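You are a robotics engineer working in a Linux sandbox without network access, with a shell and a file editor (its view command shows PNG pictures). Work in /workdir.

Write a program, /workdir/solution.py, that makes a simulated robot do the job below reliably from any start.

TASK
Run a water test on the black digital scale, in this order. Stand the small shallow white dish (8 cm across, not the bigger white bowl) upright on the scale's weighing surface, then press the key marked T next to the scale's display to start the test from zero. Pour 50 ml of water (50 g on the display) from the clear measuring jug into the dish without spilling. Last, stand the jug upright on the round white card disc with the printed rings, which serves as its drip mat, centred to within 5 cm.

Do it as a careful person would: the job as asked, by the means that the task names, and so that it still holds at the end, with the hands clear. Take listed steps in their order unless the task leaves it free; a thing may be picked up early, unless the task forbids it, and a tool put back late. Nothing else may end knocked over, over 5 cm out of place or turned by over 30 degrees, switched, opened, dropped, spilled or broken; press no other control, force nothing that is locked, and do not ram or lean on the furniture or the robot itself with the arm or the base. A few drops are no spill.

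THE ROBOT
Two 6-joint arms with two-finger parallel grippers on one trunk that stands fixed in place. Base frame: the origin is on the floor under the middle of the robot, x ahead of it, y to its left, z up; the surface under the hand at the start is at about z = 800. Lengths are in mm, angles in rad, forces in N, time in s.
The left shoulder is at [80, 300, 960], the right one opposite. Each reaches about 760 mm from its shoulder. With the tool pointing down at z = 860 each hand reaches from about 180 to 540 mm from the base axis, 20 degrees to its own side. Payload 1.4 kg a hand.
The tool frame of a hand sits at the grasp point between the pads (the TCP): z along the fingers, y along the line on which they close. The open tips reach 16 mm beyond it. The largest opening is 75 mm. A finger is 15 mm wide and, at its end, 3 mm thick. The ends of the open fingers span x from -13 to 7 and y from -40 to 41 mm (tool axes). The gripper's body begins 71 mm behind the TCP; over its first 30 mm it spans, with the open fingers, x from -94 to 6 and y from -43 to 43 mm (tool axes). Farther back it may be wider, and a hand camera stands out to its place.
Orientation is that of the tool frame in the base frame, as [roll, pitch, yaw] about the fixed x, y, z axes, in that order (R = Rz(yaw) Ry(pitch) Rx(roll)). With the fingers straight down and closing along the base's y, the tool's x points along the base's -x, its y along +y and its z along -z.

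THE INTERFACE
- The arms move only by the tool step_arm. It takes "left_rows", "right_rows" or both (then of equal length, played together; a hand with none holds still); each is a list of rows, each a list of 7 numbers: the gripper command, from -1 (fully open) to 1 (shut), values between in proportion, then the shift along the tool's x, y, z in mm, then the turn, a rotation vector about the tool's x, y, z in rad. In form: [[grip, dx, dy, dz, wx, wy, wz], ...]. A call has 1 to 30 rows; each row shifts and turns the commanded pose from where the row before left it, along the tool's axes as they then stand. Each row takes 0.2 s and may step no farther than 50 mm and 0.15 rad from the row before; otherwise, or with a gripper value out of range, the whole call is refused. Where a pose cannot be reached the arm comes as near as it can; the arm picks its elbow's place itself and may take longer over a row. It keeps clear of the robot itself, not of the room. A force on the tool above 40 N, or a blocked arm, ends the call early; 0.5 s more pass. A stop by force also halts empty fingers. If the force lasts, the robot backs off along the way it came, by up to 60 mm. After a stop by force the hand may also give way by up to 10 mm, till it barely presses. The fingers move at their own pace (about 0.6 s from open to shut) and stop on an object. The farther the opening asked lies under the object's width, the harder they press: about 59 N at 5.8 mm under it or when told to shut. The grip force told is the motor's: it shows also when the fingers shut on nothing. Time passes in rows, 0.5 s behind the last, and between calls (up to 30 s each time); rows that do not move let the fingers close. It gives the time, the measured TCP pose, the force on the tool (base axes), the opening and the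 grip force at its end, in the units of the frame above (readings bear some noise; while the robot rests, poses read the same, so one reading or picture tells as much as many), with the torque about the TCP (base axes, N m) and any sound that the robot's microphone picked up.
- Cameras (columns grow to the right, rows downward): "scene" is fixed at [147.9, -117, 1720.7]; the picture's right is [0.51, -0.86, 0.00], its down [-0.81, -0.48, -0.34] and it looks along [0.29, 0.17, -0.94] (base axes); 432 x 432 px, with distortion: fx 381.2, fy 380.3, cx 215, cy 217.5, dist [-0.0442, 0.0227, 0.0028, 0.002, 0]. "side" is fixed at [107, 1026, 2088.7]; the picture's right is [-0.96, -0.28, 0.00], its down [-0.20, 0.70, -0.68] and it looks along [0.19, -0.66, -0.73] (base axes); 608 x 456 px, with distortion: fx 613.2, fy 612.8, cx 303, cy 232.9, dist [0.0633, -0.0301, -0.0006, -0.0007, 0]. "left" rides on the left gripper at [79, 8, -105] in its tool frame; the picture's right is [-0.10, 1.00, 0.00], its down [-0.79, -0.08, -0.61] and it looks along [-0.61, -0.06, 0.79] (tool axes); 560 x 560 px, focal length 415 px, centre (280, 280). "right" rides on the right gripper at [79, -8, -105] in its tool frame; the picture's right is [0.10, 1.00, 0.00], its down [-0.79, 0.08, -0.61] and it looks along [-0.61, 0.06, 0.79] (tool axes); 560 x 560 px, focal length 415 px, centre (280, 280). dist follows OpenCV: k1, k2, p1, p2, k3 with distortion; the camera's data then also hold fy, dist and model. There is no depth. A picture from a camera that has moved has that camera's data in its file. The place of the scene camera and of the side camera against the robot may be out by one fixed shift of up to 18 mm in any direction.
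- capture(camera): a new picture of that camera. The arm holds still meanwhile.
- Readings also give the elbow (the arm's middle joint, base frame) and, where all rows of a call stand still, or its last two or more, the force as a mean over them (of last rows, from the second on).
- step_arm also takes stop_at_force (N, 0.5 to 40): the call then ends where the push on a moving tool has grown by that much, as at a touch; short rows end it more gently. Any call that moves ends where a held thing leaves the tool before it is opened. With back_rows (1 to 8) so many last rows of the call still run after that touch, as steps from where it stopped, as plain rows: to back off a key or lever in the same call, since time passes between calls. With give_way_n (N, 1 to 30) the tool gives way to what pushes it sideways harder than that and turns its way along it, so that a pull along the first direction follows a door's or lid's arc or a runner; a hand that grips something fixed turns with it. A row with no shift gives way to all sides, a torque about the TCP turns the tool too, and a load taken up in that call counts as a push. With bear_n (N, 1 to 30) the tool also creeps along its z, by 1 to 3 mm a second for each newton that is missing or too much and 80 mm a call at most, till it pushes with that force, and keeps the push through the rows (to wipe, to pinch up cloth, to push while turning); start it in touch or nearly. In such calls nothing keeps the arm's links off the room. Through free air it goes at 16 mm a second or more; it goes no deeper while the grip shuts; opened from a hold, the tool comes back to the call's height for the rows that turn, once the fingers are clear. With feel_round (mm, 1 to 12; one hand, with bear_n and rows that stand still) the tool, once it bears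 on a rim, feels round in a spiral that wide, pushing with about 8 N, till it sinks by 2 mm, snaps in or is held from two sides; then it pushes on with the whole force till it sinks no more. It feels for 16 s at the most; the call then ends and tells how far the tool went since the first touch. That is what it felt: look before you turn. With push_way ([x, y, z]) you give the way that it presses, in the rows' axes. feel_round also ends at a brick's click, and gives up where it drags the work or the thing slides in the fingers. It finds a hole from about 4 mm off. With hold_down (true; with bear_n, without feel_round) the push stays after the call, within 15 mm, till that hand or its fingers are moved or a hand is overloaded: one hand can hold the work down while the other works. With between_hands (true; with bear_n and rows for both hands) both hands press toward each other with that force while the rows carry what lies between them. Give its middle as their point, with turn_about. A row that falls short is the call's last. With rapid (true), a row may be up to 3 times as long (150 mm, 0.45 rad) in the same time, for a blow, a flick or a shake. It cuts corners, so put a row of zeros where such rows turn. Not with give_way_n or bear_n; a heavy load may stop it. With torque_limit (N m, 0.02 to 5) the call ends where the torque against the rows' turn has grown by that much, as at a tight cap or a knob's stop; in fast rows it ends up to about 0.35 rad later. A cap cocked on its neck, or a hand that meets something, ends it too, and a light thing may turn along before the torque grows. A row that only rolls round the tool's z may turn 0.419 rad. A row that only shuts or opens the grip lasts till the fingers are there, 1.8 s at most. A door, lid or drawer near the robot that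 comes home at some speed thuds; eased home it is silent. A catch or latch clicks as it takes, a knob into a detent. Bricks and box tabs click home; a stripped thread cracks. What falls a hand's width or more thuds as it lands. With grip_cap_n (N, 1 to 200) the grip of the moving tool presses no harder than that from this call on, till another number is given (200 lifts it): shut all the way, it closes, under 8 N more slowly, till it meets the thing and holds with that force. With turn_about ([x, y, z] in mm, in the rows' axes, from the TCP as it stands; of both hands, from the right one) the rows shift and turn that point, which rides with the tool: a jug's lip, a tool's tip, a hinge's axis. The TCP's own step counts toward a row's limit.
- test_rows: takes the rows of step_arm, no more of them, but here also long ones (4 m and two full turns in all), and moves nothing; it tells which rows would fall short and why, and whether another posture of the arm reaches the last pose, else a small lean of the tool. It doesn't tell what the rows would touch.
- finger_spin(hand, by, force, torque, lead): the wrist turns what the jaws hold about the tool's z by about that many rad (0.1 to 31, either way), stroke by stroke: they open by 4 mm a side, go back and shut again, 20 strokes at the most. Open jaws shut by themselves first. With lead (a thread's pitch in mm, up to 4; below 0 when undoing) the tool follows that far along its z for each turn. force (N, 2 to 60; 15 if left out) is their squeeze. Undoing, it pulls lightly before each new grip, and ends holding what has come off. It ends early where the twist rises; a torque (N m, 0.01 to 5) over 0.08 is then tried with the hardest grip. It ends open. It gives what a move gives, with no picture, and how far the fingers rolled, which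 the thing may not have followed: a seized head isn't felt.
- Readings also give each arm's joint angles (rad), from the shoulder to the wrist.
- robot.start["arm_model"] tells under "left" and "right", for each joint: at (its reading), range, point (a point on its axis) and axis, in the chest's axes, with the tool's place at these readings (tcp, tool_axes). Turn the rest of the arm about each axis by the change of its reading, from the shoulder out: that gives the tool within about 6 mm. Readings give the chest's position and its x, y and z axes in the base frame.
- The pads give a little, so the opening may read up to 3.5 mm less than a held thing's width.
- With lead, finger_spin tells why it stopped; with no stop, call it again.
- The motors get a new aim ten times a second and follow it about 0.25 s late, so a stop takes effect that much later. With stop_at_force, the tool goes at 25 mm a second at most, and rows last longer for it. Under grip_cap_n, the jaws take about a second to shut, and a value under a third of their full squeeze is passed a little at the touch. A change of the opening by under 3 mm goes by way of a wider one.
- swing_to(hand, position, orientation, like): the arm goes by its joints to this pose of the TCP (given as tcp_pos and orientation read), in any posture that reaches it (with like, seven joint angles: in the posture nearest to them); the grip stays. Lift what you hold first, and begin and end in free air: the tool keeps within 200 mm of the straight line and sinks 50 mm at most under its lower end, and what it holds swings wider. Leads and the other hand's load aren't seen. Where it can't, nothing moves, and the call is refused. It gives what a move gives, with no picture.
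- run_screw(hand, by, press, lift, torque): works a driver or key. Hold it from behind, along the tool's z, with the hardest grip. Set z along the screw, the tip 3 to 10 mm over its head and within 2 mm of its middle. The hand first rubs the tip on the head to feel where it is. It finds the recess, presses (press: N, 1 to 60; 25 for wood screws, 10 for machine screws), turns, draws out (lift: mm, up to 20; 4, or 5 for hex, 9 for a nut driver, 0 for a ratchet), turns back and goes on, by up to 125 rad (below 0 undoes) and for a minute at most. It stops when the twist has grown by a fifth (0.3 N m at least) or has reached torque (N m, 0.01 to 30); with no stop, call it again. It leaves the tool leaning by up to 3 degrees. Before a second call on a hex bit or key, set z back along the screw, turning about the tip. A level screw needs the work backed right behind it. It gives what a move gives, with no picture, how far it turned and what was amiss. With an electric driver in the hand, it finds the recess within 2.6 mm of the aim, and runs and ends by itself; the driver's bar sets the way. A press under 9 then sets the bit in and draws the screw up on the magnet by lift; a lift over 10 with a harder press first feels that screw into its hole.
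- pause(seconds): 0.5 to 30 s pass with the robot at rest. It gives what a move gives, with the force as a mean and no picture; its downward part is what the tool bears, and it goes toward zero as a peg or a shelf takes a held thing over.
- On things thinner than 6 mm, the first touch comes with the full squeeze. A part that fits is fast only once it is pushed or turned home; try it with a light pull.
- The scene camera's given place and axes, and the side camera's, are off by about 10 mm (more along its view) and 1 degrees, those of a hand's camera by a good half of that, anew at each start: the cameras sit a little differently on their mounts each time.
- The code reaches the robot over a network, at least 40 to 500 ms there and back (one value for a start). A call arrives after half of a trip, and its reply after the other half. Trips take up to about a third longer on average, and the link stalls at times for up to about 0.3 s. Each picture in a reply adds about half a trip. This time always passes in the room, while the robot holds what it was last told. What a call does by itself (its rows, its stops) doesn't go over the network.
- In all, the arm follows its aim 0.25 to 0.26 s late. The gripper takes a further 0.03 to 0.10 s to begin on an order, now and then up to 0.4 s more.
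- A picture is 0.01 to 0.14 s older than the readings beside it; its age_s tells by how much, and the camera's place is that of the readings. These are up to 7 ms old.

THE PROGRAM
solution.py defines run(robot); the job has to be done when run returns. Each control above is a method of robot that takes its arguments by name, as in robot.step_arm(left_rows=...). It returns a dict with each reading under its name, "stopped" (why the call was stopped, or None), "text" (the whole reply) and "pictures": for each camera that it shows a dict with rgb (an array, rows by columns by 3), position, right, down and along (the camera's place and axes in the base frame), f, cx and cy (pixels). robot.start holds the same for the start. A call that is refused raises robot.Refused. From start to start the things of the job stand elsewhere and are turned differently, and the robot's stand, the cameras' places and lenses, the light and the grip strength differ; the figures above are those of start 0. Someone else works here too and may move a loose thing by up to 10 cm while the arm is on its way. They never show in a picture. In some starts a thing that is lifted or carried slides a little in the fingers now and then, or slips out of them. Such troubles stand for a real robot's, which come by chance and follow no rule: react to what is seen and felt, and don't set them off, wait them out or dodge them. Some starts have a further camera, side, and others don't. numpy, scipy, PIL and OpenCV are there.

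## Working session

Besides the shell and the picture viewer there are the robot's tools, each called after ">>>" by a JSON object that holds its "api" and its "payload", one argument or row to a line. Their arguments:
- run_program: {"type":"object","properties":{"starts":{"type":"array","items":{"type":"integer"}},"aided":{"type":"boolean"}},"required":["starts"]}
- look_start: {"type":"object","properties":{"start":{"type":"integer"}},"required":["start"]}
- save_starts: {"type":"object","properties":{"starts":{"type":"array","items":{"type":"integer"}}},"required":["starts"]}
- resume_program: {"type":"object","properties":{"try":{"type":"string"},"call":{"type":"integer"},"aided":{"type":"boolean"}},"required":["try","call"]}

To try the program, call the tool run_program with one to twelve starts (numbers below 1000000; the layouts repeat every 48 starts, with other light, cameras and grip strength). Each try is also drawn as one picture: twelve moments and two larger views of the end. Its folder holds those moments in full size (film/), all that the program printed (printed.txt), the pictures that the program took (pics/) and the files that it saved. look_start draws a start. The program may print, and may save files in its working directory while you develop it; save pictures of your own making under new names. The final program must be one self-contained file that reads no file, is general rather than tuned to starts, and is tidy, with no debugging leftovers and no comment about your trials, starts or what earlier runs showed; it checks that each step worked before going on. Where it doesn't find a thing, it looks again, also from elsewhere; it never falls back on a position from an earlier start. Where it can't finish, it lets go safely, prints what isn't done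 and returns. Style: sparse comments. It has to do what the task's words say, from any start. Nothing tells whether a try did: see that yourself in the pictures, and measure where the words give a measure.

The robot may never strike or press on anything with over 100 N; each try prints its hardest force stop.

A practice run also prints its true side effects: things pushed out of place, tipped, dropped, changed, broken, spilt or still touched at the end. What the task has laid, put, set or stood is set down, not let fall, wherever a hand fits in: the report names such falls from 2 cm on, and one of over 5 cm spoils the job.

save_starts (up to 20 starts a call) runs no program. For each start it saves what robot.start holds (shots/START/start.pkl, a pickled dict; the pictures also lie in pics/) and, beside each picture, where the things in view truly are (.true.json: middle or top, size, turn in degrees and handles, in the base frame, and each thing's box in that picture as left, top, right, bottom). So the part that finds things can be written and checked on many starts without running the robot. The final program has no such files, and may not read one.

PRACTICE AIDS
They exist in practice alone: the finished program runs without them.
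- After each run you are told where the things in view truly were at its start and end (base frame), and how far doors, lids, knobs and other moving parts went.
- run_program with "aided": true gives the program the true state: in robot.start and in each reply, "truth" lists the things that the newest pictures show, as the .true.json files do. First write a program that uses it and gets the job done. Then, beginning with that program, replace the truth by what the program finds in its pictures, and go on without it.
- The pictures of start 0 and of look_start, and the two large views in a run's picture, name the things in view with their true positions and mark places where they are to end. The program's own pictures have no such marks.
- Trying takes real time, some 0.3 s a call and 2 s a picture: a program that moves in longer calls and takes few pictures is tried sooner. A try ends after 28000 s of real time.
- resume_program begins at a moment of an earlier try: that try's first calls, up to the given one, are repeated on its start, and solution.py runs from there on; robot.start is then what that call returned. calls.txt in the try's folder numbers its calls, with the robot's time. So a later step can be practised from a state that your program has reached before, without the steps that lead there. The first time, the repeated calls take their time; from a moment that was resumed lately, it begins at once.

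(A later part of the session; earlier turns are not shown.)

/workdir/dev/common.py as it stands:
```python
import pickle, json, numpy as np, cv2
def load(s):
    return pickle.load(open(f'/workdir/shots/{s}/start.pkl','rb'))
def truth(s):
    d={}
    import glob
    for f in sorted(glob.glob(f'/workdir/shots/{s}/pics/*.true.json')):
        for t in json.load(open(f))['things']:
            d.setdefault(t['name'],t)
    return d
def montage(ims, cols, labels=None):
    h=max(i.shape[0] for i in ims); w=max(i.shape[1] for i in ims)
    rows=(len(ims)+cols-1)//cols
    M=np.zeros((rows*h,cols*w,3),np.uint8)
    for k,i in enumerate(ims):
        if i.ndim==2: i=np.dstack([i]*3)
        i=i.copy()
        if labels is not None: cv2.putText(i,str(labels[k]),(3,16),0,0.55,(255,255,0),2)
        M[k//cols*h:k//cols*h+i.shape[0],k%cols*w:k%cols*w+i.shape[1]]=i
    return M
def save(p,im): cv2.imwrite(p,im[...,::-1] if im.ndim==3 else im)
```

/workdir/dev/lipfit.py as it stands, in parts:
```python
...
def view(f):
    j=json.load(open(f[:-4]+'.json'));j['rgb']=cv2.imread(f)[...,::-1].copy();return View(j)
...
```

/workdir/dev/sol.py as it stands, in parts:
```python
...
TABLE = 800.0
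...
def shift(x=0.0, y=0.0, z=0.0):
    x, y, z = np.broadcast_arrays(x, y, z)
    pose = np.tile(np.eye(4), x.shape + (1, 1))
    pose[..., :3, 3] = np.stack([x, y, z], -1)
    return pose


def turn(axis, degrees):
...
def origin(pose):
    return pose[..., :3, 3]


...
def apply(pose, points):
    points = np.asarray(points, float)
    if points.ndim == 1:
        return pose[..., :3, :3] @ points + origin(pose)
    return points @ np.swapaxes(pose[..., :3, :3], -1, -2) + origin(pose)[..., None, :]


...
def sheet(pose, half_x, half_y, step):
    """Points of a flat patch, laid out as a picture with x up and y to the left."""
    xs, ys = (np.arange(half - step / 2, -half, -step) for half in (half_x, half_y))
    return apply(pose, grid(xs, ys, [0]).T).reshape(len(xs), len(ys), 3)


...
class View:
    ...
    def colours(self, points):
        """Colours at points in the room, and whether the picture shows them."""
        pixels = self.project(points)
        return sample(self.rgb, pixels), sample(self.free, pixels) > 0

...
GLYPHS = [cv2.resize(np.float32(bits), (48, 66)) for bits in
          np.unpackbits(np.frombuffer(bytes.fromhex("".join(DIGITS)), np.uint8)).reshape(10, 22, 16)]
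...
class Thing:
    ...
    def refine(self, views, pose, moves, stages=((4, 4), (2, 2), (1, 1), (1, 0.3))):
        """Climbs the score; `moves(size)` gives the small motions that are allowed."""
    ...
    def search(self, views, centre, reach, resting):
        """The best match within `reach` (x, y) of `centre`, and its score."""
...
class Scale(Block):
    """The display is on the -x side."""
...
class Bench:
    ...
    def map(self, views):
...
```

View /tmp/m.png

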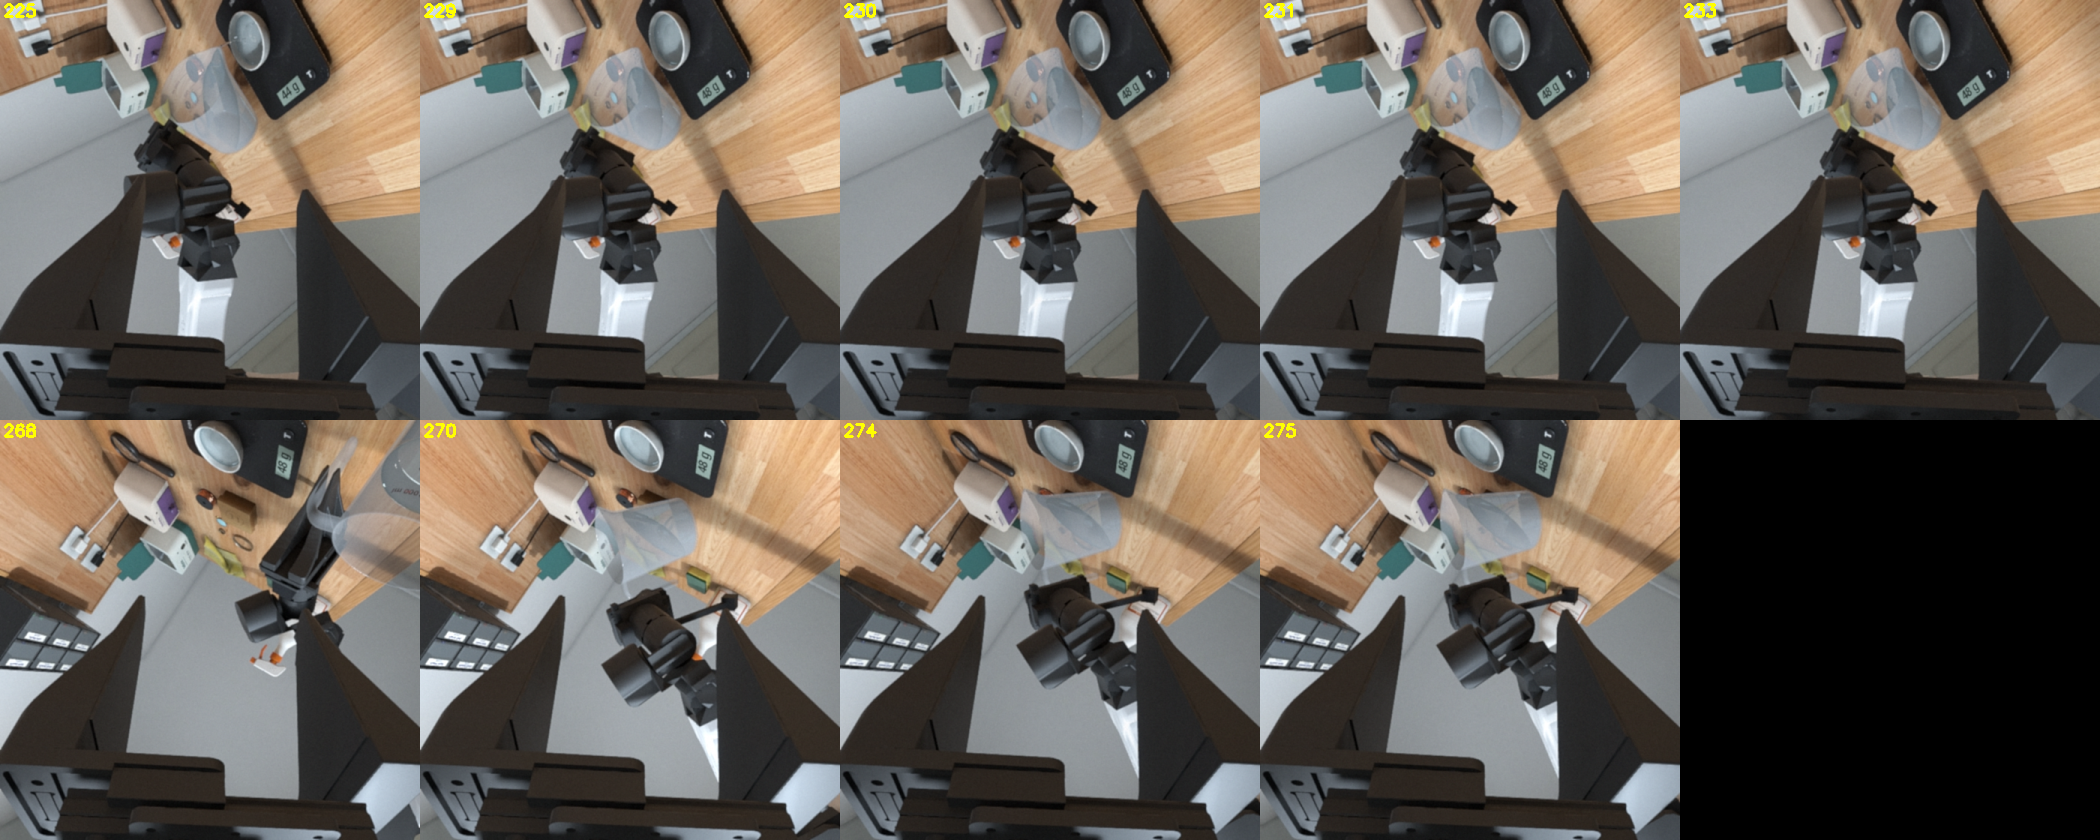

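```bash
cd /workdir && cat > dev/digits.py <<'E'
"digit match scores over the pour frames"
import sys,glob,json,itertools,pickle; sys.path.insert(0,'/workdir/dev')
from common import *
from sol import *
from multiprocessing import Pool
from lipfit import view
def scores(sc,v,pose):
    green = v.colours(sheet(pose @ shift(*sc.DISPLAY), 12, 30, 0.25))[0][..., 1] + 1
    ink = 1 - green / cv2.GaussianBlur(cv2.dilate(green, np.ones((25, 25))), (0, 0), 6)
    ink = np.pad(ink[4:-4, 4:-4], 12)
    matches = np.array([cv2.matchTemplate(ink, g, cv2.TM_CCOEFF_NORMED)[8:20].max(0) for g in GLYPHS])
    out=[]
    for count in (3, 2, 1):
        columns = np.round(65 + 47.6 * (np.arange(count) - (count - 1) / 2)).astype(int)
        s = np.array([matches[:, c - 6:c + 7].max(1) for c in columns])
        t=np.sort(s,1)
        out.append((''.join(map(str,s.argmax(1))),float(t[:,-1].min()),float((t[:,-1]-t[:,-2]).min())))
    return out,ink
def one(d):
    fs=sorted(glob.glob(d+'/pics/*.png'),key=lambda f:int(f.split('/')[-1].split('_')[0]))
    key=lambda f:(f.split('_')[-1],tuple(np.round(np.array(json.load(open(f[:-4]+'.json')).get('position',[0,0,0]))/30)))
    g=max((list(v) for k,v in itertools.groupby(fs,key)),key=len)
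    n=int(d.split('start')[-1]);c=truth(n%48)['kitchen scale pan']['top'];sc=Scale()
    v=view(g[3])
    pose,score=sc.search([v],(c[0]-18,c[1]),(64,64),lambda t,x,y,yaw:shift(x,y,TABLE)@turn(Z,yaw))
    R=[];inks=[]
    for f in g[2:]:
        u=view(f);pose=sc.refine([u],pose,sc.slides,[(.7,.3)])[0];s,ink=scores(sc,u,pose);R.append(s);inks.append(ink)
    return n,score,norm(origin(v.camera)-apply(pose,sc.DISPLAY)),R,inks
if __name__=='__main__':
    ds=sorted(sum((glob.glob(f'/workdir/runs/{r}*') for r in sys.argv[1:]),[]))
    with Pool(2) as p: A=p.map(one,ds)
    pickle.dump(A,open('/tmp/digits.pkl','wb'))
    for n,score,dist,R,_ in A:
        top=[max(r,key=lambda x:x[1]) for r in R];second=max(sorted(x[1] for x in r)[1] for r in R)
        low=min(top,key=lambda x:x[1])
        print(n,f'fit {score:.2f} dist {dist:.0f} lowest {low[0]} {low[1]:.2f} median {np.median([t[1] for t in top]):.2f} least margin {min(t[2] for t in top):.3f} wrong count best {second:.2f}')
E
timeout 570 python3 dev/digits.py 075 076 077 078 079 085 090 091 092 093 094
```

```text
multiprocessing.pool.RemoteTraceback: 
"""
Traceback (most recent call last):
  File "/workdir/dev/digits.py", line 24, in one
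    v=view(g[3])
           ~^^^
IndexError: list index out of range
"""

The above exception was the direct cause of the following exception:

Traceback (most recent call last):
  File "/workdir/dev/digits.py", line 32, in <module>
    with Pool(2) as p: A=p.map(one,ds)
                         ~~~~~^^^^^^^^
IndexError: list index out of range
```

```bash
cd /workdir && ds=$(for d in runs/*; do n=${d##*start}; if [ "$n" -ge 7000 ] 2>/dev/null && [ $(wc -l < $d/calls.txt) -gt 150 ] && cmp -s $d/solution.py solution.py; then basename $d; fi; done); echo $ds | wc -w; timeout 570 python3 dev/digits.py $ds
```

```text
48
7214 fit 0.83 dist 441 lowest 25 0.92 median 0.93 least margin 0.133 wrong count best 0.46
7264 fit 0.72 dist 477 lowest 5 0.89 median 0.91 least margin 0.114 wrong count best 0.53
7313 fit 0.55 dist 488 lowest 43 0.31 median 0.58 least margin 0.001 wrong count best 0.43
7362 fit 0.81 dist 541 lowest 35 0.89 median 0.90 least margin 0.085 wrong count best 0.48
7411 fit 0.91 dist 432 lowest 31 0.92 median 0.93 least margin 0.141 wrong count best 0.43
7460 fit 0.74 dist 457 lowest 15 0.90 median 0.92 least margin 0.133 wrong count best 0.38
7509 fit 0.79 dist 449 lowest 30 0.87 median 0.89 least margin 0.093 wrong count best 0.49
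7560 fit 0.70 dist 441 lowest 15 0.87 median 0.90 least margin 0.110 wrong count best 0.40
8042 fit 0.83 dist 450 lowest 0 0.92 median 0.93 least margin 0.138 wrong count best 0.45
8091 fit 0.74 dist 369 lowest 0 0.93 median 0.94 least margin 0.155 wrong count best 0.44
8140 fit 0.71 dist 471 lowest 16 0.87 median 0.89 least margin 0.112 wrong count best 0.40
8189 fit 0.81 dist 458 lowest 45 0.89 median 0.91 least margin 0.140 wrong count best 0.39
8238 fit 0.66 dist 487 lowest 38 0.83 median 0.87 least margin 0.099 wrong count best 0.46
8287 fit 0.77 dist 424 lowest 50 0.86 median 0.88 least margin 0.060 wrong count best 0.50
8337 fit 0.74 dist 459 lowest 44 0.91 median 0.92 least margin 0.137 wrong count best 0.43
8386 fit 0.74 dist 444 lowest 44 0.88 median 0.90 least margin 0.100 wrong count best 0.41
8435 fit 0.80 dist 447 lowest 44 0.92 median 0.93 least margin 0.145 wrong count best 0.43
8484 fit 0.71 dist 402 lowest 18 0.87 median 0.89 least margin 0.110 wrong count best 0.47
8533 fit 0.63 dist 486 lowest 1 0.54 median 0.88 least margin 0.015 wrong count best 0.45
8582 fit 0.85 dist 460 lowest 45 0.91 median 0.93 least margin 0.140 wrong count best 0.43
8632 fit 0.82 dist 466 lowest 44 0.91 median 0.93 least margin 0.152 wrong count best 0.46
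8681 fit 0.79 dist 472 lowest 38 0.91 median 0.93 least margin 0.161 wrong count best 0.41
8730 fit 0.86 dist 457 lowest 50 0.92 median 0.94 least margin 0.144 wrong count best 0.45
8779 fit 0.84 dist 462 lowest 12 0.91 median 0.92 least margin 0.123 wrong count best 0.47
8828 fit 0.67 dist 462 lowest 38 0.87 median 0.90 least margin 0.114 wrong count best 0.42
8877 fit 0.83 dist 449 lowest 45 0.92 median 0.93 least margin 0.148 wrong count best 0.43
8926 fit 0.57 dist 476 lowest 38 0.48 median 0.58 least margin 0.003 wrong count best 0.50
8975 fit 0.83 dist 418 lowest 0 0.87 median 0.89 least margin 0.080 wrong count best 0.50
9024 fit 0.89 dist 413 lowest 0 0.89 median 0.90 least margin 0.111 wrong count best 0.48
9073 fit 0.79 dist 459 lowest 45 0.90 median 0.93 least margin 0.145 wrong count best 0.45
9122 fit 0.88 dist 365 lowest 0 0.92 median 0.93 least margin 0.132 wrong count best 0.47
9171 fit 0.75 dist 471 lowest 15 0.89 median 0.92 least margin 0.149 wrong count best 0.43
9220 fit 0.87 dist 418 lowest 50 0.89 median 0.90 least margin 0.086 wrong count best 0.44
9269 fit 0.83 dist 443 lowest 35 0.91 median 0.92 least margin 0.122 wrong count best 0.48
9318 fit 0.85 dist 451 lowest 45 0.91 median 0.93 least margin 0.139 wrong count best 0.43
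9367 fit 0.67 dist 461 lowest 5 0.84 median 0.88 least margin 0.110 wrong count best 0.42
9416 fit 0.77 dist 440 lowest 18 0.92 median 0.93 least margin 0.143 wrong count best 0.45
9465 fit 0.84 dist 456 lowest 50 0.91 median 0.93 least margin 0.134 wrong count best 0.39
9514 fit 0.86 dist 413 lowest 0 0.88 median 0.89 least margin 0.091 wrong count best 0.47
9563 fit 0.68 dist 475 lowest 18 0.88 median 0.90 least margin 0.173 wrong count best 0.45
9612 fit 0.57 dist 463 lowest 9 0.33 median 0.54 least margin 0.004 wrong count best 0.50
9661 fit 0.61 dist 496 lowest 13 0.36 median 0.53 least margin 0.002 wrong count best 0.49
9711 fit 0.83 dist 444 lowest 35 0.91 median 0.92 least margin 0.109 wrong count best 0.46
9766 fit 0.81 dist 452 lowest 42 0.88 median 0.90 least margin 0.115 wrong count best 0.45
9815 fit 0.78 dist 559 lowest 48 0.78 median 0.81 least margin 0.066 wrong count best 0.38
9865 fit 0.85 dist 442 lowest 35 0.91 median 0.93 least margin 0.125 wrong count best 0.39
9920 fit 0.66 dist 468 lowest 48 0.87 median 0.89 least margin 0.112 wrong count best 0.45
9975 fit 0.77 dist 437 lowest 43 0.86 median 0.88 least margin 0.108 wrong count best 0.43
```

```bash
cd /workdir && cat > /tmp/deg.py <<'E'
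import sys,pickle; sys.path.insert(0,'/workdir/dev')
from sol import *
A=pickle.load(open('/tmp/digits.pkl','rb'));r=np.random.default_rng(0)
def sc(ink):
    matches = np.array([cv2.matchTemplate(np.float32(ink), g, cv2.TM_CCOEFF_NORMED)[8:20].max(0) for g in GLYPHS]);out=[]
    for count in (3, 2, 1):
        columns = np.round(65 + 47.6 * (np.arange(count) - (count - 1) / 2)).astype(int)
        s = np.array([matches[:, c - 6:c + 7].max(1) for c in columns]);out.append((''.join(map(str,s.argmax(1))),s.max(1).min()))
    return max(out,key=lambda x:x[1])
bad=[max(x[1] for x in q) for n,s,d,R,I in A if n in(7313,8926,9612,9661) for q in R]
print('misregistered: max',np.sort(bad)[-8:].round(2))
rows=[]
for n,s,d,R,I in A:
    if n in(7313,8926,9612,9661): continue
    for q,ink in list(zip(R,I))[::2]:
        t=max(q,key=lambda x:x[1])
        if t[1]<.78: continue
        for b in (3,4,5,6,7):
            core=ink[12:-12,12:-12];nz=cv2.GaussianBlur(r.normal(0,1,core.shape),(0,0),3);nz*=r.uniform(.01,.04)/nz.std()
            x=np.pad(cv2.GaussianBlur(core,(0,0),b)+nz,12);g,v=sc(x);rows.append((v,g==t[0]))
rows=np.array(rows)
for lo,hi in((.86,1),(.82,.86),(.78,.82),(.75,.78),(.72,.75),(.69,.72),(.66,.69),(0,.66)):
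    a=rows[(rows[:,0]>lo)&(rows[:,0]<=hi)];print(lo,hi,len(a),'wrong',int((1-a[:,1]).sum()))
print([ (max(q,key=lambda x:x[1])[0],round(max(x[1] for x in q),2)) for n,s,d,R,I in A if n==8533 for q in R])
E
timeout 500 python3 /tmp/deg.py
```

```text
misregistered: max [0.71 0.71 0.72 0.74 0.74 0.75 0.76 0.76]
0.86 1 1070 wrong 0
0.82 0.86 913 wrong 0
0.78 0.82 732 wrong 0
0.75 0.78 455 wrong 0
0.72 0.75 413 wrong 0
0.69 0.72 355 wrong 0
0.66 0.69 226 wrong 1
0 0.66 241 wrong 5
[('1', 0.54), ('1', 0.54), ('1', 0.55), ('0', 0.58), ('1', 0.56), ('1', 0.57), ('0', 0.7), ('0', 0.89), ('0', 0.79), ('1', 0.57), ('0', 0.88), ('0', 0.89), ('0', 0.88), ('0', 0.89), ('0', 0.89), ('7', 0.9), ('9', 0.89), ('11', 0.62), ('13', 0.87), ('20', 0.89), ('24', 0.88), ('27', 0.89), ('29', 0.87), ('32', 0.88), ('34', 0.87), ('35', 0.88), ('37', 0.88), ('39', 0.87), ('40', 0.88), ('42', 0.88), ('43', 0.86), ('44', 0.87), ('45', 0.86), ('46', 0.87), ('47', 0.88), ('50', 0.88), ('50', 0.88), ('50', 0.87)]
```

```bash
cd /workdir && python3 - <<'E'
import pickle
A=pickle.load(open('/tmp/digits.pkl','rb'))
for n,s,d,R,I in A:
    if n in(7313,8926,9612,9661,9815): print(n,' '.join(f"{t[0]}:{t[1]:.2f}" for t in (max(q,key=lambda x:x[1]) for q in R)))
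E
```

```text
7313 1:0.58 1:0.58 1:0.58 1:0.58 1:0.58 1:0.58 1:0.58 1:0.51 1:0.58 1:0.57 1:0.56 1:0.56 1:0.56 43:0.31 7:0.39 1:0.40 7:0.49 2:0.76 6:0.66 6:0.65 8:0.57 3:0.60 3:0.66 5:0.64 6:0.65 0:0.74 0:0.74 0:0.76
8926 1:0.56 1:0.56 1:0.55 1:0.54 1:0.53 1:0.54 0:0.54 1:0.53 1:0.54 1:0.54 1:0.53 1:0.54 1:0.55 1:0.55 7:0.54 8:0.53 11:0.56 11:0.68 17:0.71 21:0.71 24:0.75 27:0.59 29:0.62 32:0.68 32:0.56 35:0.64 36:0.57 38:0.48 39:0.55 40:0.55 43:0.60 42:0.71 43:0.59 44:0.72 44:0.69 44:0.69 45:0.70 45:0.70 45:0.71 46:0.60 46:0.61 46:0.61 47:0.58 47:0.58 47:0.59 48:0.51 48:0.52 48:0.53 49:0.59 49:0.58 50:0.68 50:0.60 50:0.61
9612 1:0.54 1:0.55 0:0.69 1:0.55 1:0.55 1:0.54 1:0.55 1:0.54 1:0.55 1:0.54 1:0.55 1:0.54 1:0.54 2:0.37 1:0.45 9:0.33 1:0.48 1:0.42 10:0.58 15:0.55 17:0.48 18:0.48 21:0.47 21:0.48 22:0.70 28:0.49 33:0.57 1:0.50 36:0.55 37:0.55 39:0.47 43:0.57 42:0.66 43:0.51 45:0.47 45:0.48 45:0.47
9661 1:0.53 1:0.53 1:0.53 1:0.53 1:0.53 1:0.53 1:0.53 1:0.53 1:0.53 1:0.53 1:0.53 1:0.53 1:0.53 0:0.58 0:0.57 13:0.58 12:0.45 15:0.45 13:0.36 11:0.41 25:0.45 29:0.55 30:0.50 32:0.69 33:0.52 34:0.65 35:0.61 1:0.48 38:0.50 39:0.66 40:0.50 43:0.59 42:0.67 43:0.51 44:0.62 45:0.56 45:0.58 46:0.56 46:0.56 47:0.51 47:0.51 48:0.49 49:0.49 49:0.49 49:0.52
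9815 0:0.82 0:0.81 0:0.81 0:0.82 0:0.81 0:0.82 0:0.81 0:0.82 0:0.82 0:0.81 0:0.82 0:0.81 0:0.81 0:0.81 4:0.79 6:0.83 8:0.82 15:0.82 17:0.81 20:0.80 30:0.80 34:0.79 38:0.79 41:0.79 44:0.79 48:0.78 48:0.78 48:0.78 48:0.78 48:0.78
```

```bash
cd /workdir && cmp solution.py dev/good_076.py && echo "file unchanged"; grep -n "^import\|^from\|open(\|np.load\|imread\|imwrite\|pickle\|truth" solution.py; n=0; for d in runs/*; do s=${d##*start}; if [ "$s" -ge 7000 ] 2>/dev/null && [ $(wc -l < $d/calls.txt) -gt 150 ] && cmp -s $d/solution.py solution.py; then n=$((n+1)); x=$(grep -v "^done\|^the display shows" $d/printed.txt | cut -c1-90 | tr '\n' '|'); [ -n "$x" ] && echo "$s: $x"; grep -h "^the display shows\|^done\|^not done" $d/printed.txt | tr '\n' ' ' >> /tmp/ends.txt; echo >> /tmp/ends.txt; fi; done; echo "$n tries"; sort /tmp/ends.txt | uniq -c; rm /tmp/ends.txt
```

```text
file unchanged
6:import itertools
8:import cv2
9:import numpy as np
10:from numpy.linalg import inv, norm
11:from scipy.optimize import least_squares
12:from scipy.spatial import cKDTree
13:from scipy.spatial.transform import Rotation
7362: the dish is not where it was|
7460: the dish is not where it was|
7560: the left arm was stopped: stopped in row 13 (left hand): the held thing left the tool; the|
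8386: the dish is not where it was|
8435: the dish is no longer where it was put|the right arm was stopped: stopped in row 30 (right hand): the held thing left the tool; t|
8533: the left arm was stopped: stopped in row 2 (left hand): the force on the tool passed its l|
8730: the right arm was stopped: stopped in row 13 (right hand): the held thing left the tool; t|
8877: the dish is not where it was|the jug is not where it was|
9122: the left arm was stopped: stopped in row 14 (left hand): the held thing left the tool; the|
9269: the dish is not where it was|
9612: the dish is not where it was|
9711: the left arm was stopped: stopped in row 15 (left hand): the held thing left the tool; the|the right arm was stopped: stopped in row 12 (right hand): the held thing left the tool; t|
9815: the display cannot be read|the left arm was stopped: stopped in row 12 (left hand): the held thing left the tool; the|
9865: the left arm was stopped: stopped in row 17 (left hand): the held thing left the tool; the|the dish is no longer where it was put|
48 tries
      4 the display shows 48 g done 
     11 the display shows 49 g done 
     25 the display shows 50 g done 
      7 the display shows 51 g done 
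      1 the display shows 53 g done 
```

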